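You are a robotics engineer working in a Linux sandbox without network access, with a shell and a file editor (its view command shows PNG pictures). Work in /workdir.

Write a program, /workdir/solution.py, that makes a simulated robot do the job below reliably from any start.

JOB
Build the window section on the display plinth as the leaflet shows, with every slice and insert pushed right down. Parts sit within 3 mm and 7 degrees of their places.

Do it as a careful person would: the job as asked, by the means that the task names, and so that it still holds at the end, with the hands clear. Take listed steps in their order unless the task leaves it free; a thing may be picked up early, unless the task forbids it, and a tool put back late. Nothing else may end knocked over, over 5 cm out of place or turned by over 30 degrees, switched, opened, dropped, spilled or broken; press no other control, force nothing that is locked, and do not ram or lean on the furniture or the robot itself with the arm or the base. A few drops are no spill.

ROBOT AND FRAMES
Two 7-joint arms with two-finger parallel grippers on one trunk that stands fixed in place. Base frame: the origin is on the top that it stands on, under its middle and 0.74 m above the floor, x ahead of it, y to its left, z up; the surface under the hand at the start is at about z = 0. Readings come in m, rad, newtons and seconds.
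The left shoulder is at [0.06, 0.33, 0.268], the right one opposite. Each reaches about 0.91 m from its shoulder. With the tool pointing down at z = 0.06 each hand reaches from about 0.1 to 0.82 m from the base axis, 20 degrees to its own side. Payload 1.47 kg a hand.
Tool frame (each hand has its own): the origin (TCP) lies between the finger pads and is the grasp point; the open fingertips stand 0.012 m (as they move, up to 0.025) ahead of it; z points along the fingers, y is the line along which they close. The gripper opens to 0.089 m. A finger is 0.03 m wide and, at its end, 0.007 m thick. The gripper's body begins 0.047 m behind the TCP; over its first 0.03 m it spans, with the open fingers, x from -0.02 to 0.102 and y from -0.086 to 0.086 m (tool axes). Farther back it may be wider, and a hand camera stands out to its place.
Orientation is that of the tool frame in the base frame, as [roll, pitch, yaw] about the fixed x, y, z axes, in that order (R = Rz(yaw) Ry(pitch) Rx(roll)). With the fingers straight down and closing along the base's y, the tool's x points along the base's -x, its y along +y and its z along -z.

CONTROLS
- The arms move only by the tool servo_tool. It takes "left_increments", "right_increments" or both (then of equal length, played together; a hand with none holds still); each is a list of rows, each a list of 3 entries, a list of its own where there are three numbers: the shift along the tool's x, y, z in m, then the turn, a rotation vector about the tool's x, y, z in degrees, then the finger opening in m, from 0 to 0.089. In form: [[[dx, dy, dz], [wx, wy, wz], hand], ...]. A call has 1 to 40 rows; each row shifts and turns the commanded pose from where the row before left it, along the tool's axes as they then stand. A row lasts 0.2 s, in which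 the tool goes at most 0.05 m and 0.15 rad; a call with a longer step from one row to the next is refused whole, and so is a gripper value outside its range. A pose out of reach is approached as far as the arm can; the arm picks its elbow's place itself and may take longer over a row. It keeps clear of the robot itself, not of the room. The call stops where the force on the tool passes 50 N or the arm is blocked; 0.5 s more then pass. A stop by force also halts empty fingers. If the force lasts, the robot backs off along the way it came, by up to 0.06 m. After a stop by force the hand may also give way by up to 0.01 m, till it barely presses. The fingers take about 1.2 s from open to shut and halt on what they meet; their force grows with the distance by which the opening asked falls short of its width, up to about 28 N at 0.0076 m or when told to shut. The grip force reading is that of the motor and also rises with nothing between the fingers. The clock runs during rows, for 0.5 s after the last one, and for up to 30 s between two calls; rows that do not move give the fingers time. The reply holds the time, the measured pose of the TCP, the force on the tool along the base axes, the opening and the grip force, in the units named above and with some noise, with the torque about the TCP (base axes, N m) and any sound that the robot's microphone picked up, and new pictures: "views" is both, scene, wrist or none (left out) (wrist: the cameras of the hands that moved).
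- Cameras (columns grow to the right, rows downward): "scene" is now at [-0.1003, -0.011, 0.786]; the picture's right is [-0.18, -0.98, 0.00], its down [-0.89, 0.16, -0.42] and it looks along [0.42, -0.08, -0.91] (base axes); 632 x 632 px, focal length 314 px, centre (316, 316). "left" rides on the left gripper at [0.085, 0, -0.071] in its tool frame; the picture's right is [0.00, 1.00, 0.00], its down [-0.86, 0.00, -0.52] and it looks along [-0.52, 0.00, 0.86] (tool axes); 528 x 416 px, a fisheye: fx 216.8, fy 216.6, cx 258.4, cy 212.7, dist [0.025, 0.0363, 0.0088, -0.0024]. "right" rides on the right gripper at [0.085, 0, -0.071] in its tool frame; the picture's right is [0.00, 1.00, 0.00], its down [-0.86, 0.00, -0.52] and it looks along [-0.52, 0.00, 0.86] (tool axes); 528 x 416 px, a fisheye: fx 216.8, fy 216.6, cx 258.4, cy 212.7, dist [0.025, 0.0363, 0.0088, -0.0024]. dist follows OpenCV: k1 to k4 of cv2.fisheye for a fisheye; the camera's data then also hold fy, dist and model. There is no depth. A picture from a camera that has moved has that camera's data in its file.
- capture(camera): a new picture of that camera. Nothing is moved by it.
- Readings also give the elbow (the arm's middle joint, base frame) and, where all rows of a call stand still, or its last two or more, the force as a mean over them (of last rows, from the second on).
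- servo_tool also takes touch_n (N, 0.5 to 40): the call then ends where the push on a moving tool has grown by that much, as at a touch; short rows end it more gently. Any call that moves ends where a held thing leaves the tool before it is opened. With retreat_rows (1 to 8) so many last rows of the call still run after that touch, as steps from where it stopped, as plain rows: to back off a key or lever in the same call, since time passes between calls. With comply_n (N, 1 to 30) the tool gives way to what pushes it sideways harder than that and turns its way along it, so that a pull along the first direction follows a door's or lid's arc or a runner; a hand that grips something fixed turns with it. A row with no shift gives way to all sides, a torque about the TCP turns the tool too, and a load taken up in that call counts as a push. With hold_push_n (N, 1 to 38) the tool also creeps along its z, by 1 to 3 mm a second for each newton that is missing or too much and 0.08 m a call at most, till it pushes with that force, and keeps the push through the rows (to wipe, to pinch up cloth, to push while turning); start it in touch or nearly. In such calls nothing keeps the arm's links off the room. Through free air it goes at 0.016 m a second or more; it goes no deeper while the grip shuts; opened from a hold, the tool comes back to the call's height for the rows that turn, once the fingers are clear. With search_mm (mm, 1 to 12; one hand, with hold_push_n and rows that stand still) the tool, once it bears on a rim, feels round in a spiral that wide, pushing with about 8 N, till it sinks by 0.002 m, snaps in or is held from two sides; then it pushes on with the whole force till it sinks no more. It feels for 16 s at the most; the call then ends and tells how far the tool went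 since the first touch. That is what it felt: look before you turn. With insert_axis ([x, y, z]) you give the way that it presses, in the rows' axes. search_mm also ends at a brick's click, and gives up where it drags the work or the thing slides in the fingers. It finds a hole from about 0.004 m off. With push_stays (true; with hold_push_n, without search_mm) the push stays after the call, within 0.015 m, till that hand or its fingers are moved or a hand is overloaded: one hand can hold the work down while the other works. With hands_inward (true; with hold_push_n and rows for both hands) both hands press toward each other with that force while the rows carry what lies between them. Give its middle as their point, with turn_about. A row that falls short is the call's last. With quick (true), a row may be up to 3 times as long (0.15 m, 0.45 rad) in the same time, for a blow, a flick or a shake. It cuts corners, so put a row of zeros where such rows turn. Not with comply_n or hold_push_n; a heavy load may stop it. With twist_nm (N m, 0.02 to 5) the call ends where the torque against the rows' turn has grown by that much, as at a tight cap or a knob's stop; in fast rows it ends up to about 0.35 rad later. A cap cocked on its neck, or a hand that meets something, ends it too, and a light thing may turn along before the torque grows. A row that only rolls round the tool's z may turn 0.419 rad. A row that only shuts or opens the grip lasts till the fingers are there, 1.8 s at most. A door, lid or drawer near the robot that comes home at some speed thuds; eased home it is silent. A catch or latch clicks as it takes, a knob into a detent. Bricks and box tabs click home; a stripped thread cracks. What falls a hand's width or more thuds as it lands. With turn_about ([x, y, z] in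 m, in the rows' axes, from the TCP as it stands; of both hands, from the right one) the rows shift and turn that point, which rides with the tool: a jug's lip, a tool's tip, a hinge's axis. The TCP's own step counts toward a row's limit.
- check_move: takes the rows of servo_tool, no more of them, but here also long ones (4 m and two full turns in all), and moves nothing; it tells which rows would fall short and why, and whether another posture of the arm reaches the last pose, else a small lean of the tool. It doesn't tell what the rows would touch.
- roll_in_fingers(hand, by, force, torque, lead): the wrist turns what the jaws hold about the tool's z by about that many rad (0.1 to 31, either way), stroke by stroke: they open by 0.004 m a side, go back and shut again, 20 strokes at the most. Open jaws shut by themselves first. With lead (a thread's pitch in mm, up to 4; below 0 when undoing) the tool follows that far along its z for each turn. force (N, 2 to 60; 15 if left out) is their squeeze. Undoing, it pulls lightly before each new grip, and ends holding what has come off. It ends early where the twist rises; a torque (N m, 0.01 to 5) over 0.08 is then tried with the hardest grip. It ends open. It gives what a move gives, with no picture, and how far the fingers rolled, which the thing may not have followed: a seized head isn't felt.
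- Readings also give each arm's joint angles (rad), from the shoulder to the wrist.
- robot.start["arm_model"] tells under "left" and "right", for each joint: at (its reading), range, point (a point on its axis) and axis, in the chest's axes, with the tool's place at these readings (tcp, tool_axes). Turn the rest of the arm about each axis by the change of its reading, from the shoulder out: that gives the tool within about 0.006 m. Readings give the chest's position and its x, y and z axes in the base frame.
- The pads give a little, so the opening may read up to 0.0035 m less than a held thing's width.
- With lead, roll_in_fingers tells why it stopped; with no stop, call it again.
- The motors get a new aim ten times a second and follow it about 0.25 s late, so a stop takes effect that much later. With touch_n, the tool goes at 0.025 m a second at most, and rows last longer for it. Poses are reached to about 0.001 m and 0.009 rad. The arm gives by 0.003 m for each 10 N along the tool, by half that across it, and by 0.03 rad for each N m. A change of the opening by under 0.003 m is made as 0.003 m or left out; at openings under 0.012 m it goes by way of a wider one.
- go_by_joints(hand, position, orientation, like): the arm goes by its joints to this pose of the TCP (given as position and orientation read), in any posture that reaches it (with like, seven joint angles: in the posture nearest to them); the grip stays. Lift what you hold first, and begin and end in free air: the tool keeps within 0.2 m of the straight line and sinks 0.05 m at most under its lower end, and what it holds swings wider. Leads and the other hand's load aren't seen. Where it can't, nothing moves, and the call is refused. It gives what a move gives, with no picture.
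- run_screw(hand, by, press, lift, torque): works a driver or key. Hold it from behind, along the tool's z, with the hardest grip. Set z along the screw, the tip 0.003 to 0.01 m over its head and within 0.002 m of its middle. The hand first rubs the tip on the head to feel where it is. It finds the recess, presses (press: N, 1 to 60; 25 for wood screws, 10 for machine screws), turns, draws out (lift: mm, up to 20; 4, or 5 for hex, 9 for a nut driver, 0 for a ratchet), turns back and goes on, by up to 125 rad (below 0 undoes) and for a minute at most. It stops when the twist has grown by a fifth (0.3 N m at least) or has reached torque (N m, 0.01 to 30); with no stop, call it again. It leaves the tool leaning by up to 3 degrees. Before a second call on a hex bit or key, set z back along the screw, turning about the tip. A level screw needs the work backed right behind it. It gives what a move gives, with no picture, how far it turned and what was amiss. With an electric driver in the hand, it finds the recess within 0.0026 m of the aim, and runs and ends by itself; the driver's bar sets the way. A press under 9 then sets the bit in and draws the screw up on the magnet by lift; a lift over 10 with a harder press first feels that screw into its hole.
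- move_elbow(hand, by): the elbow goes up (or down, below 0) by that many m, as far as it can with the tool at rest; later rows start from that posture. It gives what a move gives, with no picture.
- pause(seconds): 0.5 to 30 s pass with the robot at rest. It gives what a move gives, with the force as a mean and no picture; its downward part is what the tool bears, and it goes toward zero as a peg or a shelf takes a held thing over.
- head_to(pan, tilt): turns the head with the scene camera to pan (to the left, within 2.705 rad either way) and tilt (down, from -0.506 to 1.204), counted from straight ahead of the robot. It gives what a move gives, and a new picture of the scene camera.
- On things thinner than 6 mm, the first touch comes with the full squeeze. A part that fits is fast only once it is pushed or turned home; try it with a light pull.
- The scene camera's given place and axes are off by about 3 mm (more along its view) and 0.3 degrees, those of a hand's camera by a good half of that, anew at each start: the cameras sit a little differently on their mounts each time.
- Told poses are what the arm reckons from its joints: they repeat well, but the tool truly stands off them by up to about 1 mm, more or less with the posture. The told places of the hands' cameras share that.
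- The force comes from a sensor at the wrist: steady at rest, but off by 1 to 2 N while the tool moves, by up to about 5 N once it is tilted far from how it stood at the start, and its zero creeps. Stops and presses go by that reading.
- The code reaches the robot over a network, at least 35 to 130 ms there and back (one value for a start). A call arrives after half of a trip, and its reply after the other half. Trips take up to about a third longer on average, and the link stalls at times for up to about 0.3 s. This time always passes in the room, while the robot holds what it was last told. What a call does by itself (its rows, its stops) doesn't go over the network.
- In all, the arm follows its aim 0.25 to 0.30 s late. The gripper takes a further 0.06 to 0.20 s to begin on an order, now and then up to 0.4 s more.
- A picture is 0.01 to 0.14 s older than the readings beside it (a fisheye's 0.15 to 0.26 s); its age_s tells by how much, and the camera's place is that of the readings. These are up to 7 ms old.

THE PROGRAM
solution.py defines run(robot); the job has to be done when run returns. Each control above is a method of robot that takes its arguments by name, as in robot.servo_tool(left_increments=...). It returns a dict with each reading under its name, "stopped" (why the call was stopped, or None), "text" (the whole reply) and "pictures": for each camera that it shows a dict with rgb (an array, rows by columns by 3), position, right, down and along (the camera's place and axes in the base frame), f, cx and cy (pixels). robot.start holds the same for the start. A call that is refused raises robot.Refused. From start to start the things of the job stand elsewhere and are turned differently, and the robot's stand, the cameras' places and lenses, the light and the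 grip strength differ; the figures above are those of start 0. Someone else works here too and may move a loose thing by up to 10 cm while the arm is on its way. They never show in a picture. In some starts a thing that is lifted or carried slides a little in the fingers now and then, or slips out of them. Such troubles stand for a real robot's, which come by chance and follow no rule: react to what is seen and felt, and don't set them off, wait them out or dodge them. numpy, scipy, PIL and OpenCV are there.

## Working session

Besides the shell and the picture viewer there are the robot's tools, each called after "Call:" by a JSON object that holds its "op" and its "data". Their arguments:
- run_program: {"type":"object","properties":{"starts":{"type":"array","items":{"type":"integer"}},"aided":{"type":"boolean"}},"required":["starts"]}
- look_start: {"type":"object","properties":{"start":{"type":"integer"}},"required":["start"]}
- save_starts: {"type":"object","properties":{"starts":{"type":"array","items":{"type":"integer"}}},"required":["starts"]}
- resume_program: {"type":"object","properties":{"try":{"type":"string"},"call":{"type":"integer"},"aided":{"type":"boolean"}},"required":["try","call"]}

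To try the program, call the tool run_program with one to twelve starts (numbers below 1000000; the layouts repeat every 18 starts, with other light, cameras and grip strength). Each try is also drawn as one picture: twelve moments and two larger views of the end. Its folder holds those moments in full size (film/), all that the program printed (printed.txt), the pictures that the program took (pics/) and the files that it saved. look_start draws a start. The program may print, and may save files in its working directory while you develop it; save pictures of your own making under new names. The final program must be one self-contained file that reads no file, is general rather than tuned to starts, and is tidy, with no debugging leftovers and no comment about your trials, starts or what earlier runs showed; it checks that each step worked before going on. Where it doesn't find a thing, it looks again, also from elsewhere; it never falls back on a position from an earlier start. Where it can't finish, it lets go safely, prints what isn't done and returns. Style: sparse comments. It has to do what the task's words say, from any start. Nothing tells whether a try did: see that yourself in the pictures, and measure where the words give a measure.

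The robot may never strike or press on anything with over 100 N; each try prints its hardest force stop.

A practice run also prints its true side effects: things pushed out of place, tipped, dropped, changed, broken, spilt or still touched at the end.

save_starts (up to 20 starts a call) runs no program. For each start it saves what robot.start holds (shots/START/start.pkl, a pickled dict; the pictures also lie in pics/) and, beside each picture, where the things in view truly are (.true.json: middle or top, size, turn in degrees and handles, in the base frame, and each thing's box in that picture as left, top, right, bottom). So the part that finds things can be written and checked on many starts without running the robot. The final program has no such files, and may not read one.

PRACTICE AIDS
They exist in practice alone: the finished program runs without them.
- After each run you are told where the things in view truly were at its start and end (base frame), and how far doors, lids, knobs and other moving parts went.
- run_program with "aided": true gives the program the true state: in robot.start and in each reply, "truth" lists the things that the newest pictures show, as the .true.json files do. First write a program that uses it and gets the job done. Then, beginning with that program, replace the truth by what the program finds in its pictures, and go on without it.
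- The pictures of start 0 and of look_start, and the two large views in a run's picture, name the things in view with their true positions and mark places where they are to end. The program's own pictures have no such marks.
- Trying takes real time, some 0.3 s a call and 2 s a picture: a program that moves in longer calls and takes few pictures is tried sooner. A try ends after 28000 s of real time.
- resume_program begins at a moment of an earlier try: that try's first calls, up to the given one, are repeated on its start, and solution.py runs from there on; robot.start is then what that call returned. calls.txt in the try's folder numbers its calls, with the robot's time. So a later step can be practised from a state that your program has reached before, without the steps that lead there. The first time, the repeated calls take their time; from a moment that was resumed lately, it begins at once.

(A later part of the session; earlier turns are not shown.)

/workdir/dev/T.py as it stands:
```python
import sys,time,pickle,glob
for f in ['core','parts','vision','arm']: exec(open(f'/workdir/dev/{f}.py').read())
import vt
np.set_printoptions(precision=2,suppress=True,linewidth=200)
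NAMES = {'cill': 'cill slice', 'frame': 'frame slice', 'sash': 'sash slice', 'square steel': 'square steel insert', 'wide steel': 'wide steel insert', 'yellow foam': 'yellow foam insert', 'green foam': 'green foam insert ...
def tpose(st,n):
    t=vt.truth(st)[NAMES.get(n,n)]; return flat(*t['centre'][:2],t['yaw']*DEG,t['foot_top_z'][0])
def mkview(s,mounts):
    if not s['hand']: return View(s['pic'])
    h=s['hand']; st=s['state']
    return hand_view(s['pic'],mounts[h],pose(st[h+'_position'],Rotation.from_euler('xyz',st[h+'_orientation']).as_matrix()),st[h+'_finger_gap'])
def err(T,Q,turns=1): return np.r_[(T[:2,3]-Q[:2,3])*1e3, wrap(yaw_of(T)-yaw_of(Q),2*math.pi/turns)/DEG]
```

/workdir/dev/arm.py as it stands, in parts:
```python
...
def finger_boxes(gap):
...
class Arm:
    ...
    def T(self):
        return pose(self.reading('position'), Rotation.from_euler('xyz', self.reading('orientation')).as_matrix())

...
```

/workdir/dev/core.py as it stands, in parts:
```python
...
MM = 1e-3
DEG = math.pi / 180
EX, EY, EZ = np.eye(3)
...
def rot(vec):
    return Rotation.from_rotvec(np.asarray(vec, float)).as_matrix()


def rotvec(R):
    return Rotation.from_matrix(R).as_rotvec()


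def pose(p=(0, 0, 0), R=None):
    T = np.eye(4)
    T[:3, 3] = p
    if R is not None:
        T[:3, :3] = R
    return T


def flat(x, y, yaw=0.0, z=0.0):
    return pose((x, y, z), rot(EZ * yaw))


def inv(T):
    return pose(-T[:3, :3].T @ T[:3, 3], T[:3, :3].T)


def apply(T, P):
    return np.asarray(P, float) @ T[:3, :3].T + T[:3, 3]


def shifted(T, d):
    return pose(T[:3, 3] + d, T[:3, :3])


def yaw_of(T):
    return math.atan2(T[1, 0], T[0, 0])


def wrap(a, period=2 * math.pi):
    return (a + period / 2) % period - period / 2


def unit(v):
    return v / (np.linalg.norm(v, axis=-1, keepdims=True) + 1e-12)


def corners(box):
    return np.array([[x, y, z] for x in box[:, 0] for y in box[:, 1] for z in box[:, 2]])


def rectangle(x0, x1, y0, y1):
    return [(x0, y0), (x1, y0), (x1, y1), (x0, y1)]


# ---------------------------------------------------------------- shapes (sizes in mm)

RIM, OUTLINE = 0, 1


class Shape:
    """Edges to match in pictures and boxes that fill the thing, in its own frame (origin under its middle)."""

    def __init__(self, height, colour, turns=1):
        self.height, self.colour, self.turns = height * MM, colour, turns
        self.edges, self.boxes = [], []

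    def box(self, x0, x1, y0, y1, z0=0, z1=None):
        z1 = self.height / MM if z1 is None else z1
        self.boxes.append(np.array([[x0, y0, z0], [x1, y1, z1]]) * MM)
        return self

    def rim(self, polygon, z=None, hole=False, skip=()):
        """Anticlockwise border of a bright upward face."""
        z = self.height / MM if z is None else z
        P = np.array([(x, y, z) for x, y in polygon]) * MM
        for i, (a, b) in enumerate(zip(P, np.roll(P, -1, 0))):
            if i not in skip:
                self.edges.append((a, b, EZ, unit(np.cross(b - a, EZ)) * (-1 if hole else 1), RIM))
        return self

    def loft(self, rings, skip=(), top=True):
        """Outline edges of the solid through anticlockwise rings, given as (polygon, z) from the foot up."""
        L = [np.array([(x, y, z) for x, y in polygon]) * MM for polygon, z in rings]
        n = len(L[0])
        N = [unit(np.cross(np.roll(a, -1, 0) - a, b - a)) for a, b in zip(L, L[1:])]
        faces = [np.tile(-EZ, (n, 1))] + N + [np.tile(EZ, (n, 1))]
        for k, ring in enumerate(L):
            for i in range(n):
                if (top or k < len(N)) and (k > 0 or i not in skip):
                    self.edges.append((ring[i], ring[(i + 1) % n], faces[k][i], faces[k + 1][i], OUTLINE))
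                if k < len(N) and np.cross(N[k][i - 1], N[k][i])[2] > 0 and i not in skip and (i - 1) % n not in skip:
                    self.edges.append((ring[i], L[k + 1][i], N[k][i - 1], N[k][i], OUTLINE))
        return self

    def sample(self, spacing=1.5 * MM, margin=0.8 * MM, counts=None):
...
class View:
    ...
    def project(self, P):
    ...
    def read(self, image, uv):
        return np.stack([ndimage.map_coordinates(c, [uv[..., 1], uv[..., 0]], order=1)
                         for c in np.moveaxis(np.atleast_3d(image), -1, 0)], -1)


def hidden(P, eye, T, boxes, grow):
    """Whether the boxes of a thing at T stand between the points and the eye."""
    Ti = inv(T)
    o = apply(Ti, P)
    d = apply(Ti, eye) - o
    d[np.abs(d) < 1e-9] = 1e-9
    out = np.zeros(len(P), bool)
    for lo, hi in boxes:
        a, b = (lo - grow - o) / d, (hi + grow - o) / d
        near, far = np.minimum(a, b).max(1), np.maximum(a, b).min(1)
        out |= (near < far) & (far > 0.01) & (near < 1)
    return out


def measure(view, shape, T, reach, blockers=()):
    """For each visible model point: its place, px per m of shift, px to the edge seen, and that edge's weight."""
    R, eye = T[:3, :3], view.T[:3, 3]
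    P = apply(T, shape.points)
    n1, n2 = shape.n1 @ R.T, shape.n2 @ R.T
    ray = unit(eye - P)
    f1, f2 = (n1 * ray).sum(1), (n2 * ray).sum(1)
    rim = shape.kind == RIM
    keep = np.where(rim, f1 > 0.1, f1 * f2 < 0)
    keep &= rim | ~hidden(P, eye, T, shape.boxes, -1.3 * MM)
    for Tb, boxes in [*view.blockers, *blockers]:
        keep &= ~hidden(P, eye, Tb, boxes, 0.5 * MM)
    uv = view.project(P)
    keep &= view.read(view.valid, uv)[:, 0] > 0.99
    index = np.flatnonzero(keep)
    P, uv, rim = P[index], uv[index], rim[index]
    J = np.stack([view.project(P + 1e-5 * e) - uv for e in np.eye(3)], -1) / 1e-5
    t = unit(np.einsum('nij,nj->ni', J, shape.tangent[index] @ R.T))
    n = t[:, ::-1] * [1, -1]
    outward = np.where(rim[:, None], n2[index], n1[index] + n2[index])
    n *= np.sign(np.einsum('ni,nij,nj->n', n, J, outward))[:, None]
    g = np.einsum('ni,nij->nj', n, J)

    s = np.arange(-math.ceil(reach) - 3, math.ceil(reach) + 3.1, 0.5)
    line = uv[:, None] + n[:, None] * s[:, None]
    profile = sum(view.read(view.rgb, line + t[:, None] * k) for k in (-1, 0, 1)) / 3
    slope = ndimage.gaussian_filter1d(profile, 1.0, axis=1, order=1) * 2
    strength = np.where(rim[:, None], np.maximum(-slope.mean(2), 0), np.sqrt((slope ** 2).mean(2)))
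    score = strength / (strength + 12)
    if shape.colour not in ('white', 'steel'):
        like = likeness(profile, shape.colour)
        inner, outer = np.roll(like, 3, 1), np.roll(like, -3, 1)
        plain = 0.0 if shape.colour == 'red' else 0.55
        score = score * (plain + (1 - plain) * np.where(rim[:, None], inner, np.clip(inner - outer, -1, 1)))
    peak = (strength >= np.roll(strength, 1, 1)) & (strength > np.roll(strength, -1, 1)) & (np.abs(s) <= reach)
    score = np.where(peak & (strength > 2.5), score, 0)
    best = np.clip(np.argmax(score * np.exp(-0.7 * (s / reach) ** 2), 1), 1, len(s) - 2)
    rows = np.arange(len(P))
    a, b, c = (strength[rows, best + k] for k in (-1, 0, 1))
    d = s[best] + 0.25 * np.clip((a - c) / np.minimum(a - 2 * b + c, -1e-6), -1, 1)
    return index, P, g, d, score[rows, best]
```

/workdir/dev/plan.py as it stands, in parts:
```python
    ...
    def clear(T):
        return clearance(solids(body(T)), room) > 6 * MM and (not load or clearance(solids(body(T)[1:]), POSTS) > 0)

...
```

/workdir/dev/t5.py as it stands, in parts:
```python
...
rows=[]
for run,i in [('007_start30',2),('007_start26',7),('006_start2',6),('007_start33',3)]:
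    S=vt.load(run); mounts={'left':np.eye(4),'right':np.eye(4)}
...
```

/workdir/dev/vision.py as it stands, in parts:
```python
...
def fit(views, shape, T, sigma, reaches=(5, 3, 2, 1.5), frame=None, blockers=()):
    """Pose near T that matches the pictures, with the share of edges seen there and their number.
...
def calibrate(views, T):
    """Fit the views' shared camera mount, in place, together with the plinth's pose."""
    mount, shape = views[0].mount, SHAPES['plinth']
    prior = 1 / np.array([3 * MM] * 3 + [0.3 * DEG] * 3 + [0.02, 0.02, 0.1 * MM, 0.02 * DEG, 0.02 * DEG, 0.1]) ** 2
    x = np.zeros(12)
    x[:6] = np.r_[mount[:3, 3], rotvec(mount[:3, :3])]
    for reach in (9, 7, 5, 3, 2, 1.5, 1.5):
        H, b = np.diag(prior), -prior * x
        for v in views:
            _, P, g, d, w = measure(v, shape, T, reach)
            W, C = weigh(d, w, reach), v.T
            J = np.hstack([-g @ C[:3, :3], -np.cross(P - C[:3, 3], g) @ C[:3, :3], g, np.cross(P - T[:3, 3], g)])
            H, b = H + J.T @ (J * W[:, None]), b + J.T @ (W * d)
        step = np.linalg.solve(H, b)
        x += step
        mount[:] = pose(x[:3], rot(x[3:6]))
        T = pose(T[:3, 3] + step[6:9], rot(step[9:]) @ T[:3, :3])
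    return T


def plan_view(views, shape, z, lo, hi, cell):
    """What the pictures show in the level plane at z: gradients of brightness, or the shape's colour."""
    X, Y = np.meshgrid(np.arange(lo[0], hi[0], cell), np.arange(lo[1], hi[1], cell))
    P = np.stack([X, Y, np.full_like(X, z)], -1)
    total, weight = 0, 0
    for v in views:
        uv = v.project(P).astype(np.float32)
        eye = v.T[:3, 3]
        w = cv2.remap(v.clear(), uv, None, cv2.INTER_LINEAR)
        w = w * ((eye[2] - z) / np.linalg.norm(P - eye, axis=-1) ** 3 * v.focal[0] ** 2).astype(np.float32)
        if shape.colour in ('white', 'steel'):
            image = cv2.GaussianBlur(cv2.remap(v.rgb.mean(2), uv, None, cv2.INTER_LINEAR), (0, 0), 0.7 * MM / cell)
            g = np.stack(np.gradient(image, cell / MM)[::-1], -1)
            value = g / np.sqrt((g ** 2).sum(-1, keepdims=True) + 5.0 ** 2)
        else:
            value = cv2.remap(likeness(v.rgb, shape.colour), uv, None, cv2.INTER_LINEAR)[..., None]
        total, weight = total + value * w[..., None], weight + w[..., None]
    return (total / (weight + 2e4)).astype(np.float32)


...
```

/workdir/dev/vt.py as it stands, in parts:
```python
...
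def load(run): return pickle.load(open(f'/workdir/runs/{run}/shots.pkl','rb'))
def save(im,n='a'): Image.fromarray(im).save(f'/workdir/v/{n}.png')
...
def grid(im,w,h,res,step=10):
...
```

View /workdir/v/a.png

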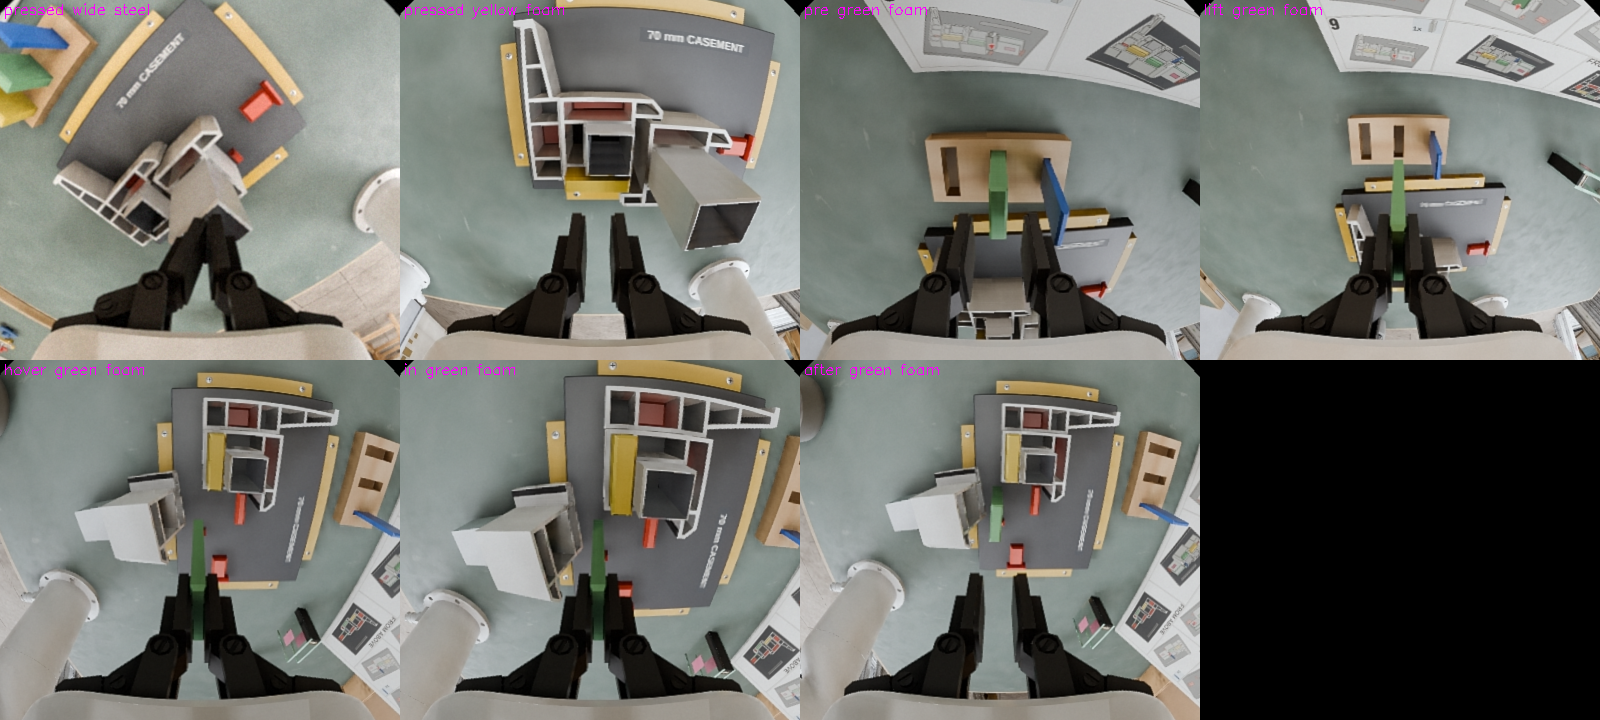

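```bash
cd /workdir/dev; cat > t7.py <<'E'
exec(open('T.py').read())
def ch(v,P):
    L=np.log(v.read(v.rgb,v.project(P))+6); return np.stack([L[...,0]-L[...,1],L[...,2]-L[...,1],L[...,1]],-1)
for run in sorted(glob.glob('../runs/026*'))+['../runs/024_start3']:
    S=pickle.load(open(run+'/shots.pkl','rb'))
    for s in S:
        if s['tag']!='side yellow foam': continue
        v=mkview(s,{s['hand']:s['mount']}); W=s['where']
        X,Y=np.meshgrid(np.arange(0.1,0.6,0.005),np.arange(-0.5,0.45,0.005))
        P=np.stack([X,Y,0*X],-1).reshape(-1,3); q=apply(inv(W['plinth']),P)
        ok=(v.read(v.clear(),v.project(P))[:,0]>.99)&(np.linalg.norm(P-v.T[:3,3],axis=1)<2.0*v.T[2,3])
        c=ch(v,P[ok]); m=np.median(c[(c[:,0]<-0.02)&(c[:,0]>-.15)],0); off=np.r_[np.array([-0.08,-0.07])-m[:2],0]
        H=s['truth']['insert holder']; H=flat(*H['centre'][:2],H['yaw']*DEG)
        def at(T,p): return np.round((ch(v,apply(T,np.array([p])*MM))[0]+off)*[100,100,10]).astype(int)
        print(run[-6:],np.round(m*100),'Ytop',at(W['yellow foam'],(0,0,70)),'Yside',at(W['yellow foam'],(0,0,45)),'G',at(W['green foam'],(0,0,80)),at(W['green foam'],(0,0,60)),'B',at(W['bridge'],(0,0,80)),'wood',at(H,(-55,20,22)),at(H,(-55,-20,22)),'clamp',at(W['plinth'],(-30,98,12)),at(W['plinth'],(-10,98,12)))
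E
python3 t7.py
```

```text
start5 [ -7.  -5. 487.] Ytop [  9 -38  52] Yside [  21 -272   47] G [-20 -18  52] [ -21 -154   45] B [  6 -22  40] wood [ 29 -58  46] [ 16 -24  49] clamp [ 16 -37  40] [ 13 -13  31]
start6 [ -9. -13. 485.] Ytop [ 16 -75  52] Yside [  22 -288   47] G [-30 -35  50] [ -22 -221   44] B [ 6 -9 40] wood [ 30 -54  46] [ 23 -37  48] clamp [ 18 -55  52] [ 18 -52  52]
start7 [-10.  -1. 464.] Ytop [  18 -114   49] Yside [  24 -287   46] G [-33 -34  49] [-36 -76  39] B [  7 -12  37] wood [ 32 -56  44] [ 24 -35  48] clamp [ 23 -68  50] [ 22 -68  50]
```

```bash
cd /workdir/dev; mkdir -p old1; cp core.py parts.py vision.py arm.py plan.py job1.py T.py old1/; python3 - <<'E'
exec(open('T.py').read())
S=vt.load('026_start6')
ims=[]
for s in [s for s in S if s['tag']=='calib'][:10:3]:
    v=mkview(s,{s['hand']:S[-1]['mount'] if S[-1]['hand']==s['hand'] else [x for x in S if x['hand']==s['hand']][-1]['mount']})
    P=S[12]['where']['plinth']
    for z in (0.012,):
        u=np.arange(-0.16,0.16,0.0005); w=np.arange(0.125,-0.125,-0.0005)
        Q=apply(P,np.stack([*np.meshgrid(u,w),np.full((len(w),len(u)),z)],-1))
        im=cv2.remap(s['pic']['rgb'],v.project(Q).astype(np.float32),None,cv2.INTER_CUBIC)
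        ims.append(vt.grid(im,0.32,0.25,0.0005,20))
vt.save(np.vstack([np.hstack(ims[:2]),np.hstack(ims[2:4])]))
E
```

```text
(no output)
```

View /workdir/v/a.png

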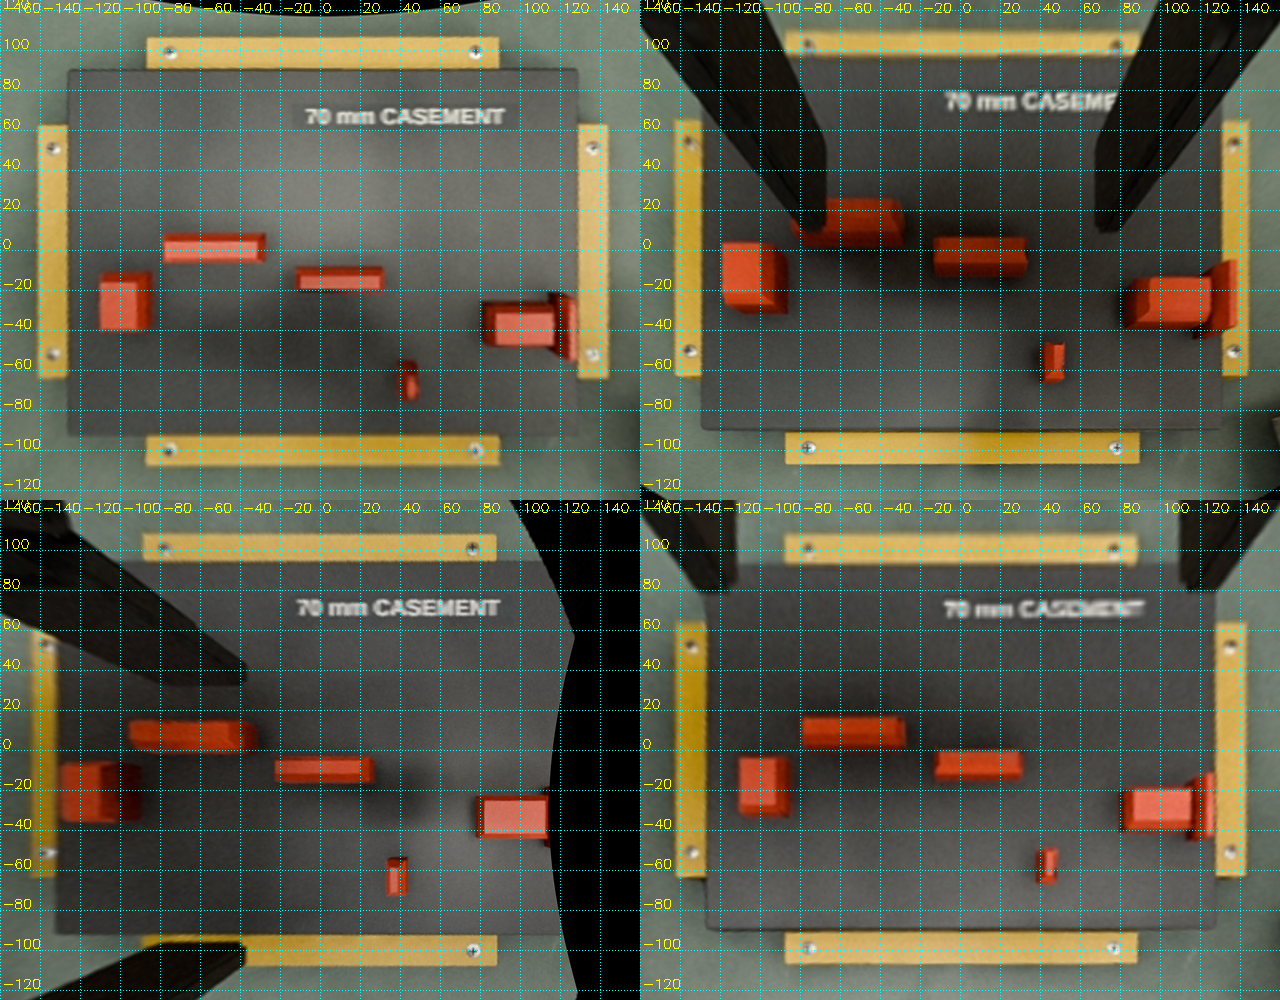

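```bash
cd /workdir/dev; python3 - <<'E'
import re
s=open('core.py').read()
a=s.index("# ---------------------------------------------------------------- shapes")
b=s.index("def hidden(")
new='''# ---------------------------------------------------------------- shapes (sizes in mm)

OUTLINE, RIM, HOLE = 0, 1, 2


class Shape:
    """Edges to match in pictures and boxes that fill the thing, in its own frame (origin under its middle)."""

    def __init__(self, height, colour, turns=1):
        self.height, self.colour, self.turns = height * MM, colour, turns
        self.edges, self.boxes, self.rests = [], [], [np.eye(4)]

    def box(self, x0, x1, y0, y1, z0=0, z1=None):
        z1 = self.height / MM if z1 is None else z1
        self.boxes.append(np.array([[x0, y0, z0], [x1, y1, z1]]) * MM)
        return self

    def rim(self, polygon, kind=RIM, skip=(), foot=False):
        """Anticlockwise border of the bright top face, and with foot that of the opposite face too."""
        for z, normal in [(self.height / MM, EZ), (0, -EZ)][:1 + foot]:
            P = np.array([(x, y, z) for x, y in polygon]) * MM
            for i, (a, b) in enumerate(zip(P, np.roll(P, -1, 0))):
                if i not in skip:
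                    self.edges.append((a, b, normal, unit(np.cross(b - a, EZ)) * (-1 if kind == HOLE else 1), kind))
        return self

    def loft(self, rings, skip=(), top=True):
        """Outline edges of the solid through anticlockwise rings, given as (polygon, z) from the foot up."""
        L = [np.array([(x, y, z) for x, y in polygon]) * MM for polygon, z in rings]
        n = len(L[0])
        N = [unit(np.cross(np.roll(a, -1, 0) - a, b - a)) for a, b in zip(L, L[1:])]
        faces = [np.tile(-EZ, (n, 1))] + N + [np.tile(EZ, (n, 1))]
        for k, ring in enumerate(L):
            for i in range(n):
                if (top or k < len(N)) and (k > 0 or i not in skip):
                    self.edges.append((ring[i], ring[(i + 1) % n], faces[k][i], faces[k + 1][i], OUTLINE))
                if k < len(N) and np.cross(N[k][i - 1], N[k][i])[2] > 0 and i not in skip and (i - 1) % n not in skip:
                    self.edges.append((ring[i], L[k + 1][i], N[k][i - 1], N[k][i], OUTLINE))
        return self

    def lies_on(self, *sides):
        """Add the poses in which it lies on a side, given by two of its corners in anticlockwise order."""
        for a, b in np.array(sides) * MM:
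            down = unit(np.cross(np.r_[b - a, 0], EZ))
            R = np.array([EZ, np.cross(-down, EZ), -down])
            self.rests.append(pose((-self.height / 2, 0, a @ down[:2]), R))
        return self

    def sample(self, spacing=1.5 * MM, margin=0.8 * MM):
        rows = []
        for a, b, n1, n2, kind in self.edges:
            length = np.linalg.norm(b - a)
            t = (b - a) / length
            n = max(1, int((length - 2 * margin) / spacing))
            for s in margin + (np.arange(n) + 0.5) / n * (length - 2 * margin):
                rows.append([*(a + t * s), *t, *n1, *n2, kind])
        rows = np.array(rows)
        self.points, self.tangent, self.n1, self.n2 = (rows[:, 3 * i:3 * i + 3] for i in range(4))
        self.kind = rows[:, 12].astype(int)
        return self

    def middle(self, T):
        return apply(T, (0, 0, self.height / 2))


# ---------------------------------------------------------------- pictures

MAT = np.array([-0.08, -0.07])


def chroma(rgb):
    r, g, b = np.moveaxis(np.log(rgb + 6.0), -1, 0)
    return r - g, b - g


def likeness(rgb, colour):
    """How much each pixel has the named colour, from 0 to 1."""
    r, b = chroma(rgb)
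    if colour == 'red':
        m = (r - np.maximum(b, 0) - 0.3) / 0.26
    elif colour == 'yellow':
        m = np.minimum((-b - 1.6 * r - 0.2) / 0.3, (r + 0.08) / 0.08)
    elif colour == 'green':
        m = (-np.maximum(r, b) - 0.13) / 0.08
    elif colour == 'blue':
        m = (b - r - 0.3) / 0.3
    elif colour == 'wood':
        m = np.minimum(r - 0.06, -b - 0.14) / 0.1
    else:
        m = 1 - (r + b + 0.01) / (MAT.sum() + 0.01)
    return np.clip(m, 0, 1)


class Camera:
    """What has been learnt of a camera: how it truly sits on its mount, and its colour cast."""

    def __init__(self):
        self.mount, self.gain = np.eye(4), None


class View:
    def __init__(self, picture, camera, hand=None):
        self.camera, self.blockers = camera, [hand] if hand else []
        axes = Rotation.from_matrix(np.column_stack([picture[k] for k in ('right', 'down', 'along')])).as_matrix()
        self.told = pose(picture['position'], axes)
        self.focal = np.array([picture['f'], picture.get('fy', picture['f'])])
        self.centre = np.array([picture['cx'], picture['cy']])
        self.dist = picture.get('dist')
        self.rgb = picture['rgb'].astype(np.float32)
        self.valid = np.pad(np.ones(np.subtract(self.rgb.shape[:2], 8), np.float32), 4)
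        if hand:
            down, right = np.indices(self.valid.shape) - self.centre[::-1, None, None]
            self.valid *= (np.hypot(right, down) < 255) & (down < 132)
        if camera.gain is None:
            camera.gain = self.balance()
        self.rgb *= camera.gain

    @property
    def T(self):
        return self.told @ self.camera.mount

    def balance(self):
        """Gains that give the bench's mat its usual colour."""
        uv = self.project(grid((0.1, -0.55), (0.6, 0.5), 5 * MM).reshape(-1, 3))
        uv = uv[self.read(self.clear(), uv)[:, 0] > 0.99]
        seen = np.column_stack(chroma(self.read(cv2.GaussianBlur(self.rgb, (0, 0), 1.5), uv)))
        mat = np.median(seen, 0)
        for _ in range(3):
            mat = np.median(seen[np.argsort(np.linalg.norm(seen - mat, axis=1))[:len(seen) // 2]], 0)
        return np.exp(np.insert(MAT - mat, 1, 0)).astype(np.float32)

    def project(self, P):
        c = apply(inv(self.T), P)
        if self.dist is None:
            return c[..., :2] / np.maximum(c[..., 2:], 1e-3) * self.focal + self.centre
        r = np.hypot(c[..., 0], c[..., 1]) + 1e-12
        a = np.minimum(np.arctan2(r, c[..., 2]), 1.5)
        k, s = self.dist, a * a
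        a = a * (1 + s * (k[0] + s * (k[1] + s * (k[2] + s * k[3]))))
        return c[..., :2] * (a / r)[..., None] * self.focal + self.centre

    def clear(self):
        """The pixels that show the room and not the hand."""
        mask = self.valid.copy()
        for T, boxes in self.blockers:
            for box in boxes:
                hull = cv2.convexHull(self.project(apply(T, corners(box))).round().astype(np.int32))
                cv2.fillConvexPoly(mask, hull, 0.0)
        return cv2.erode(mask, np.ones((5, 5)))

    @staticmethod
    def read(image, uv):
        return np.stack([ndimage.map_coordinates(c, [uv[..., 1], uv[..., 0]], order=1)
                         for c in np.moveaxis(np.atleast_3d(image), -1, 0)], -1)


'''
s=s[:a]+new+s[b:]
s=s.replace('''def rectangle(x0''','''def grid(lo, hi, cell, z=0.0):
    X, Y = np.meshgrid(np.arange(lo[0], hi[0], cell), np.arange(lo[1], hi[1], cell))
    return np.stack([X, Y, np.full_like(X, z)], -1)


def rectangle(x0''')
s=s.replace("    rim = shape.kind == RIM\n","    rim = shape.kind != OUTLINE\n    bright = (shape.kind == HOLE) | rim & (n1[:, 2] > 0.4)\n")
s=s.replace("P, uv, rim = P[index], uv[index], rim[index]","P, uv, rim, bright = P[index], uv[index], rim[index], bright[index]")
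s=s.replace("strength = np.where(rim[:, None], np.maximum(-slope","strength = np.where(bright[:, None], np.maximum(-slope")
s=s.replace("plain = 0.0 if shape.colour == 'red' else 0.55","plain = 0.0 if shape.colour == 'red' or reach > 5 else 0.55")
open('core.py','w').write(s)
E
cat > parts.py <<'E'


# ---------------------------------------------------------------- the things of the job

def profile(height, outer, holes, boxes, gaskets=()):
    shape = Shape(height, 'white').rim(outer, foot=True).loft([(outer, 0), (outer, height)], skip=gaskets, top=False)
    for hole in holes:
        shape.rim(hole, HOLE, foot=True)
    for box in boxes:
        shape.box(*box)
    hull = cv2.convexHull(np.array(outer, np.float32))[:, 0].astype(float)
    for a, b in zip(hull, np.roll(hull, -1, 0)):
        if np.linalg.norm(b - a) > 12 and a @ (b - a) < 0 < b @ (b - a):
            shape.lies_on((a, b))
    shape.rests.append(pose((0, 0, height * MM), rot(EX * math.pi)))
    return shape.sample()


def bar(width, depth, height, colour, bevel, wall=None):
    def ring(k):
        return rectangle(k - width / 2, width / 2 - k, k - depth / 2, depth / 2 - k)

    shape = Shape(height, colour, turns=4 if width == depth else 2)
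    shape.loft([(ring(bevel), 0), (ring(0), 3), (ring(0), height - 3), (ring(bevel), height)])
    if wall:
        shape.rim(ring(wall), HOLE, foot=True)
    sides = [ring(0)[k:k + 2] for k, length in enumerate((width, depth)) if length > 10]
    return shape.lies_on(*sides[:4 // shape.turns]).box(-width / 2, width / 2, -depth / 2, depth / 2).sample()


def glazing_unit():
    outer = rectangle(-35, 35, -14, 14)
    shape = Shape(75, 'white').rim(rectangle(-35, 35, 10, 14), foot=True).rim(rectangle(-35, 35, -14, -10), foot=True)
    shape.rim(rectangle(-30, -22, -10, 10), skip=(0, 2), foot=True).loft([(outer, 0), (outer, 75)], top=False)
    return shape.lies_on(outer[:2], outer[2:]).box(-35, 35, -14, 14).sample()


def plinth_pegs():
    shape = Shape(30, 'red')
    for x0, x1, y0, y1 in [(-103.25, -82.25, -35, -9), (-74.25, -27.25, -3, 9.5), (-12.2, 28.8, -17, -6.5),
                           (36.6, 44.8, -67.45, -52.05), (77, 107.75, -42.45, -23.5)]:
        foot, top = rectangle(x0, x1, y0, y1), rectangle(x0 + 2.5, x1 - 2.5, y0 + 2.5, y1 - 2.5)
        shape.loft([(foot, 18), (foot, 26.2), (top, 30)]).rim(top).box(x0, x1, y0, y1, 18, 27)
    return shape.box(109.5, 115.5, -47, -19, 18, 31).sample()


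SHAPES = {
    'cill': profile(
        40, [(-11.5, -64.5), (16.5, -64.5), (16.5, 5.5), (10.5, 5.5), (-0.6, 61.3), (-2.6, 64.5), (-16.4, 64.5),
             (-16.4, 60.4), (-11.5, 59.5)],
        [rectangle(-8.5, 13.5, -61.5, -45.5), rectangle(-8.5, 13.5, -43, -16), rectangle(-8.5, 13.5, -13.5, 2.5),
         [(-8.5, 5.5), (7.5, 5.5), (3, 28.5), (-8.5, 28.5)], [(-8.5, 31), (2.4, 31), (-2.8, 57.5), (-8.5, 57.5)]],
        [(-11.5, 16.5, -64.5, 5.5), (-11.5, 8, 5.5, 33), (-11.5, 2.5, 33, 64.5), (-16.5, -11.5, 59.5, 64.5)]),
    'frame': profile(
        50, [(-37, -35), (17, -35), (17, 21), (37, 21), (37, 27), (29, 35), (-37, 35)],
        [rectangle(-34, 14, 18.5, 32), rectangle(-34, -20.5, -16, 16), rectangle(-18, 14, -16, 16),
         rectangle(-34, 14, -32, -18.5), [(17, 24), (34, 24), (34, 26), (28, 32), (17, 32)]],
        [(-37, 17, -35, 35), (17, 35, 21, 33)], gaskets=(2,)),
    'sash': profile(
        60, [(-39, -34), (23, -34), (23, 20), (43, 20), (43, 25), (34, 34), (-25, 34), (-25, -22), (-43, -22),
             (-43, -30)],
        [rectangle(-22, 20, 19.5, 31), rectangle(-22, 20, -16, 17), rectangle(-22, 20, -31, -18.5),
         rectangle(-39.4, -25, -31, -25), [(23, 23), (40, 23), (40, 24), (33, 31), (23, 31)]],
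        [(-25, 23, -34, 34), (23, 41, 20, 32), (-42, -25, -34, -22)], gaskets=(2, 7)),
    'square steel': bar(31, 31, 74, 'steel', 1.2, wall=1.8),
    'wide steel': bar(41, 32, 84, 'steel', 1.2, wall=1.8),
    'yellow foam': bar(47, 12, 70, 'yellow', 1.4),
    'green foam': bar(41, 11.5, 80, 'green', 1.4),
    'glazing': glazing_unit(),
    'bridge': bar(5, 28, 94, 'blue', 1.5),
    'bead': profile(90, [(-10, -11.2), (5, -11.2), (10, -2.2), (10, 11.2), (-10, 11.2)],
                    [rectangle(-7, 2.1, -8.2, 8.2)], [(-10, 10, -11.2, 11.2)], gaskets=(3,)),
    'plinth': plinth_pegs(),
    'holder': bar(124, 62, 22, 'wood', 0.1),
    'leaflet': Shape(0, 'white').rim(rectangle(-210, 210, 0, 300)).box(-210, 210, 0, 300, -100, 0).sample(8 * MM),
}
DECK, SLOT = 18 * MM, 5 * MM
SLAB = [np.array([[-x, -y, 0], [x, y, z]]) * MM for x, y, z in [(125, 90, 18), (88, 107, 12), (141, 63, 12)]]
SLOPE = pose(R=rot(EX * 62 * DEG))
HELD_IN_SLOTS = ('yellow foam', 'green foam', 'bridge')

# The leaflet's steps in order: what locates the part, and its place on that (mm).
SEATS = {
    'cill': ('plinth', -95.25, 7.5),
    'frame': ('plinth', -40.75, -22.0),
    'sash': ('plinth', 9.3, -37.0),
    'square steel': ('frame', -2.0, 0.0),
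    'wide steel': ('sash', -1.0, 0.5),
    'yellow foam': ('frame', -10.0, -25.25),
    'green foam': ('sash', -1.0, -24.75),
    'glazing': ('plinth', 74.0, -33.0),
    'bridge': ('plinth', 35.7, -33.0),
    'bead': ('plinth', 43.15, -59.75),
}
E
python3 - <<'E'
s=open('/workdir/dev/vision.py').read()
s=s[:s.index("def plan_view(")]
s="\n\n# ---------------------------------------------------------------- finding things\n"+s[1:]
s=s.replace("mount, shape = views[0].mount, SHAPES['plinth']","mount, shape = views[0].camera.mount, SHAPES['plinth']")
s+='''def plan_view(views, colour, levels, lo, hi, cell):
    """Over each cell of the bench: how far the colour fills all levels, or with no colour the slope of brightness."""
    P = np.stack([grid(lo, hi, cell, z) for z in levels])
    total, weight = 0, 0
    for v in views:
        maps = v.project(P).astype(np.float32)

        def seen(image):
            return np.min([cv2.remap(image, uv, None, cv2.INTER_LINEAR) for uv in maps], 0)

        ray = v.T[:3, 3] - P[-1]
        w = (seen(v.clear()) * ray[..., 2] / np.linalg.norm(ray, axis=-1) ** 3 * v.focal[0] ** 2)[..., None]
        if colour:
            value = seen(likeness(cv2.GaussianBlur(v.rgb, (0, 0), 0.7), colour))[..., None]
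        else:
            image = cv2.GaussianBlur(seen(v.rgb.mean(2)), (0, 0), 0.7 * MM / cell)
            g = np.stack(np.gradient(image, cell / MM)[::-1], -1)
            value = g / np.sqrt((g ** 2).sum(-1, keepdims=True) + 5.0 ** 2)
        total, weight = total + value * w, weight + w
    return (total / (weight + 2e4)).astype(np.float32)


def stamp(shape, T, half, cell, filled):
    """The pattern that plan_view shows of the shape at T."""
    if filled:
        mask = np.zeros((2 * half + 1, 2 * half + 1), np.uint8)
        for box in shape.boxes:
            at = apply(T, corners(box))[:, :2] / cell + half
            cv2.fillConvexPoly(mask, cv2.convexHull((at * 16).round().astype(np.int32)), 1, shift=4)
        gap = ndimage.distance_transform_edt(1 - mask) * cell
        around = (gap > 1.6 * MM) & (gap < 6.1 * MM)
        return (mask / mask.sum() - 0.9 * around / around.sum()).astype(np.float32)[..., None]
    top = (shape.kind != OUTLINE) & (shape.n1 @ T[2, :3] > 0.9)
    inward, at = -shape.n2[top] @ T[:2, :3].T, apply(T, shape.points[top])[:, :2] / cell + half
    out, corner = np.zeros((2 * half + 1, 2 * half + 1, 2), np.float32), np.floor(at).astype(int)
    for step in ((0, 0), (0, 1), (1, 0), (1, 1)):
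        k = corner + step
        np.add.at(out, (k[:, 1], k[:, 0]), inward * np.prod(1 - np.abs(at - k), axis=1)[:, None])
    return out / int(top.sum())


def candidates(views, shape, rest, lo, hi, cell=1.5 * MM, count=4):
    """The likeliest poses of the shape, turned and shifted from rest, in a rectangle of the bench."""
    P, upright = apply(rest, shape.points), abs(rest[2, 2]) > 0.9
    radius, foot, top = np.linalg.norm(P[:, :2], axis=1).max(), P[:, 2].min(), P[:, 2].max()
    half = int((radius + 7 * MM) / cell) + 1
    filled = shape.colour != 'white' or not upright
    if upright and shape.colour in ('yellow', 'green', 'blue'):
        foot = 0.024
    levels = foot + (top - foot) * np.array([0.1, 0.5, 0.9] if filled else [1.0])
    field = plan_view(views, filled and shape.colour, levels, np.subtract(lo, half * cell), np.add(hi, half * cell), cell)
    span = 2 * math.pi / (shape.turns if upright else 2)
    yaws = np.linspace(0, span, math.ceil(span / min(10 * DEG, 2.2 * cell / radius)), endpoint=False)
    best, turn = -1.0, 0.0
    for yaw in yaws:
        score = cv2.matchTemplate(field, stamp(shape, flat(0, 0, yaw) @ rest, half, cell, filled), cv2.TM_CCORR)
        best, turn = np.maximum(best, score), np.where(score > best, yaw, turn)
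    found = []
    for _ in range(count):
        i, j = np.unravel_index(np.argmax(best), best.shape)
        found.append((float(best[i, j]), flat(lo[0] + j * cell, lo[1] + i * cell, turn[i, j]) @ rest))
        cv2.circle(best, (int(j), int(i)), int(0.02 / cell), -1.0, -1)
    return found


def leaflet_in(view):
    """The pose in which the leaflet's border best parts light from dark."""
    shape, shifts = SHAPES['leaflet'], grid((0.25, -0.45), (0.75, 0.3), 0.012).reshape(-1, 1, 3)
    image, found = cv2.GaussianBlur(view.rgb.min(2), (0, 0), 1.5), []
    for yaw in np.arange(-114, -65, 4) * DEG:
        T = flat(0, 0, yaw) @ SLOPE
        inner, outer = (view.read(image, view.project(apply(T, (shape.points + shape.n2 * k)[::4]) + shifts))
                        for k in (-8 * MM, 10 * MM))
        score = np.clip(inner - outer, -20, 50).mean((1, 2))
        found.append((score.max(), shifted(T, shifts[np.argmax(score), 0])))
    return max(found, key=lambda f: f[0])[1]
'''
open('/workdir/dev/vision.py','w').write(s)
s=open('/workdir/dev/T.py').read()
s=s[:s.index('def mkview')]+'''NAMES.update(holder='insert holder',leaflet='leaflet')
def toolof(st,h): return pose(st[h+'_position'],Rotation.from_euler('xyz',st[h+'_orientation']).as_matrix())
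def mkview(s,cams):
    h=s['hand']; c=cams.setdefault(h,Camera())
    if 'mount' in s: c.mount[:]=s['mount']
    if s.get('gain') is not None: c.gain=s['gain']
    if not h: return View(s['pic'],c)
    st=s['state']
    return View(s['pic'],c,(toolof(st,h),finger_boxes(st[h+'_finger_gap'])))
def err(T,Q,turns=1): return np.r_[(T[:2,3]-Q[:2,3])*1e3, wrap(yaw_of(T)-yaw_of(Q),2*math.pi/turns)/DEG]
def dpose(A,B):
    D=inv(B)@A; return np.r_[D[:3,3]/MM,rotvec(D[:3,:3])/DEG]
def overlay(v,shape,T,size=70,k=3,blockers=(),c=None):
    idx,P,g,d,w=measure(v,shape,T,2,blockers)
    c=v.project(shape.middle(T)) if c is None else c
    x,y=np.clip(c.astype(int),size,np.array(v.rgb.shape[1::-1])-size)
    im=cv2.resize(np.clip(v.rgb[y-size:y+size,x-size:x+size],0,255).astype(np.uint8),None,fx=k,fy=k,interpolation=cv2.INTER_CUBIC)
    for p,dd,ww in zip(v.project(P),d,w):
        q=((p-[x-size,y-size]+0.5)*k-0.5).round().astype(int)
        cv2.circle(im,tuple(map(int,q)),0,(0,255,255) if abs(dd)<0.8 and ww>0.25 else (255,0,255),-1)
    return im
def montage(ims,n=4,name='a'):
    ims=list(ims)
    while len(ims)%n: ims.append(0*ims[0])
    vt.save(np.vstack([np.hstack(ims[i:i+n]) for i in range(0,len(ims),n)]),name)
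'''
open('/workdir/dev/T.py','w').write(s)
E
cat > t1.py <<'E'
exec(open('T.py').read())
for run in sorted(glob.glob('../runs/00[67]_*')):
    st=int(run.split('start')[1]); S=pickle.load(open(run+'/shots.pkl','rb'))
    cams={}
    V=[mkview(s,cams) for s in S]
    t0=time.time()
    c=candidates(V[:1],SHAPES['plinth'],np.eye(4),(0.05,-0.35),(0.55,0.35),cell=3*MM,count=1)[0]
    out=f'{st} plinth {c[0]:.2f} {err(c[1],tpose(st,"plinth"))}'
    for h in ('left','right'):
        vs=[v for v,s in zip(V,S) if s['hand']==h and s['tag']=='calib']
        if not vs: continue
        c2=candidates(vs,SHAPES['plinth'],np.eye(4),c[1][:2,3]-.03,c[1][:2,3]+.03,count=1)[0]
        P=calibrate(vs,c2[1]); out+=f' | {h[0]} {err(P,tpose(st,"plinth"))}'
    sv=[v for v,s in zip(V,S) if s['tag']=='survey']
    L=leaflet_in(V[0]); L2,q,k=fit(sv,SHAPES['leaflet'],L,[.02,.02,1e-4,1e-4,1e-4,.1],(12,8,5,3,2))
    try:
        Q=tpose(st,'leaflet')@flat(0,-0.0965); out+=f' leaf {err(L,Q)} {err(L2,Q)} {q:.2f}'
    except KeyError: pass
    print(out)
    out=''
    for n in ['square steel','wide steel','yellow foam','green foam','bridge','bead','holder']:
        sh=SHAPES[n]; base=SLOT if n in HELD_IN_SLOTS else 0
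        C=candidates(sv,sh,flat(0,0,0,base),(0.02,-0.65),(0.72,0.55))
        try: Q=tpose(st,n)
        except KeyError: continue
        txt=''
        for sc,T in C[:3]:
            vs=[v for v in sv if np.linalg.norm(v.T[:3,3]-T[:3,3])<0.5] or sv
            T2,q,k=fit(vs,sh,T,[5*MM,5*MM,1e-4,1e-3,1e-3,.2],(5,3,2,1.5))
            e=err(T2,Q,sh.turns); ok=np.hypot(*e[:2])<6
            txt+=f' {sc:.2f}/{q:.2f}'+(('*' if abs(e[2])<5 else '?') if ok else '')
        out+=f'{n[:4]}:{txt} '
        if n=='green foam': out+='\n   '
    print('  ',out,round(time.time()-t0))
E
python3 t1.py
```

```text
14 plinth 0.66 [ 0.    2.   -0.81] | l [-0.22  1.41  0.15] | r [-0.24  0.77 -0.1 ] leaf [ 6.37 -2.95  1.  ] [1.08 0.65 0.4 ] 0.66
   squa: 0.45/0.29 0.43/0.16 0.42/0.24 wide: 0.48/0.21 0.47/0.10 0.46/0.19 yell: 0.25/0.54* 0.17/0.15 0.13/0.31 gree: 0.35/0.55* 0.21/0.22 0.13/0.24 
   brid: 0.50/0.44* 0.09/0.19 0.09/0.17 bead: 0.74/0.77* 0.67/0.32 0.63/0.48 hold: 0.54/0.49* 0.44/0.27 0.37/0.24  9
2 plinth 0.66 [-2.   -4.   -0.81] | l [0.15 0.91 0.11] | r [-0.46  0.56 -0.07] leaf [11.44  3.63 -2.  ] [1.73 0.18 0.1 ] 0.54
   squa: 0.49/0.32 0.44/0.25 0.44/0.16 wide: 0.49/0.17 0.49/0.21 0.48/0.16 yell: 0.37/0.68* 0.20/0.20 0.19/0.20 gree: 0.52/0.56* 0.24/0.17 0.24/0.23 
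   brid: 0.38/0.44* 0.08/0.15 0.04/0.16 bead: 0.60/0.34 0.54/0.33 0.53/0.30 hold: 0.60/0.66* 0.46/0.43 0.38/0.43  8
18 plinth 0.54 [-3.    1.   -0.81] | l [ 0.    1.51 -0.13] | r [ 0.12  0.62 -0.19] leaf [2.26 0.27 0.  ] [ 1.69 -0.71 -0.18] 0.72
   squa: 0.47/0.18 0.46/0.18 0.45/0.21 wide: 0.52/0.13 0.49/0.20 0.47/0.06 yell: 0.31/0.55* 0.25/0.53 0.19/0.17 gree: 0.35/0.50* 0.22/0.24 0.12/0.24 
   brid: 0.47/0.43* 0.09/0.18 0.08/0.18 bead: 0.81/0.71* 0.68/0.41 0.61/0.40 hold: 0.56/0.50* 0.45/0.26 0.42/0.16  8
21 plinth 0.54 [-1.    4.   -0.81] | l [-1.29  0.86 -0.32] | r [-1.13 -0.64  0.25] leaf [8.26 2.27 0.  ] [-1.03 -0.71  0.09] 0.60
   squa: 0.40/0.24 0.39/0.18 0.38/0.32 wide: 0.44/0.18 0.42/0.30 0.41/0.20 yell: 0.24/0.32 0.19/0.19 0.18/0.21 gree: 0.41/0.59* 0.25/0.41 0.13/0.29 
   brid: 0.40/0.43? 0.11/0.32 0.08/0.27 bead: 0.79/0.72* 0.37/0.29 0.36/0.16 hold: 0.52/0.63* 0.40/0.29 0.40/0.36  8
23 plinth 0.55 [-7.   -2.   -0.81] | l [ 0.38  0.91 -0.08] | r [-0.4   0.71 -0.11] leaf [-11.87  -0.41   1.  ] [ 1.94  0.9  -0.65] 0.75
   squa: 0.45/0.37 0.42/0.17 0.41/0.25 wide: 0.47/0.18 0.43/0.08 0.41/0.15 yell: 0.21/0.17 0.20/0.27 0.19/0.18 gree: 0.39/0.54* 0.26/0.31 0.10/0.29 
   brid: 0.47/0.56* 0.11/0.21 0.10/0.33 bead: 0.75/0.85* 0.50/0.31 0.50/0.45 hold: 0.55/0.66* 0.41/0.34 0.39/0.38  8
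26 plinth 0.58 [-1.    6.   -0.81] | l [ 0.21 -1.58 -0.23] | r [ 0.35 -0.8  -0.15] leaf [2.37 5.05 1.  ] [ 3.71 -1.9  -0.39] 0.66
   squa: 0.39/0.18 0.38/0.18 0.35/0.29 wide: 0.43/0.18 0.42/0.16 0.36/0.34 yell: 0.21/0.43? 0.16/0.33 0.10/0.22 gree: 0.40/0.57* 0.26/0.28 0.10/0.24 
   brid: 0.49/0.53* 0.11/0.20 0.10/0.30 bead: 0.85/0.81* 0.60/0.30 0.56/0.48 hold: 0.46/0.60* 0.35/0.37 0.31/0.22  8Traceback (most recent call last):
  File "/workdir/dev/t1.py", line 8, in <module>
    out=f'{st} plinth {c[0]:.2f} {err(c[1],tpose(st,"plinth"))}'
                                           ~~~~~^^^^^^^^^^^^^
  File "<string>", line 7, in tpose
KeyError: 'display plinth'
```

```bash
cd /workdir/dev; cat > t8.py <<'E'
exec(open('T.py').read())
ims=[]
for run in ['007_start18','007_start26','006_start2']:
    st=int(run.split('start')[1]); S=vt.load(run); cams={}
    V=[mkview(s,cams) for s in S]; sv=[v for v,s in zip(V,S) if s['tag']=='survey']
    for col,lv in (('steel',[.007,.037,.067]),('yellow',[.029,.05,.07])):
        f=plan_view(sv,col,lv,(0.02,-0.65),(0.72,0.55),1.5*MM)[...,0]
        ims.append(np.repeat((f.T[::-1,::-1].T*255).astype(np.uint8)[...,None],3,2).transpose(1,0,2).copy())
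    print(run,[tpose(st,n)[:2,3] for n in ('square steel','wide steel')])
montage(ims,2)
E
python3 t8.py
```

```text
007_start18 [array([ 0.4 , -0.47]), array([0.35, 0.26])]
007_start26 [array([ 0.59, -0.36]), array([0.6 , 0.33])]
006_start2 [array([ 0.32, -0.38]), array([0.27, 0.32])]
```

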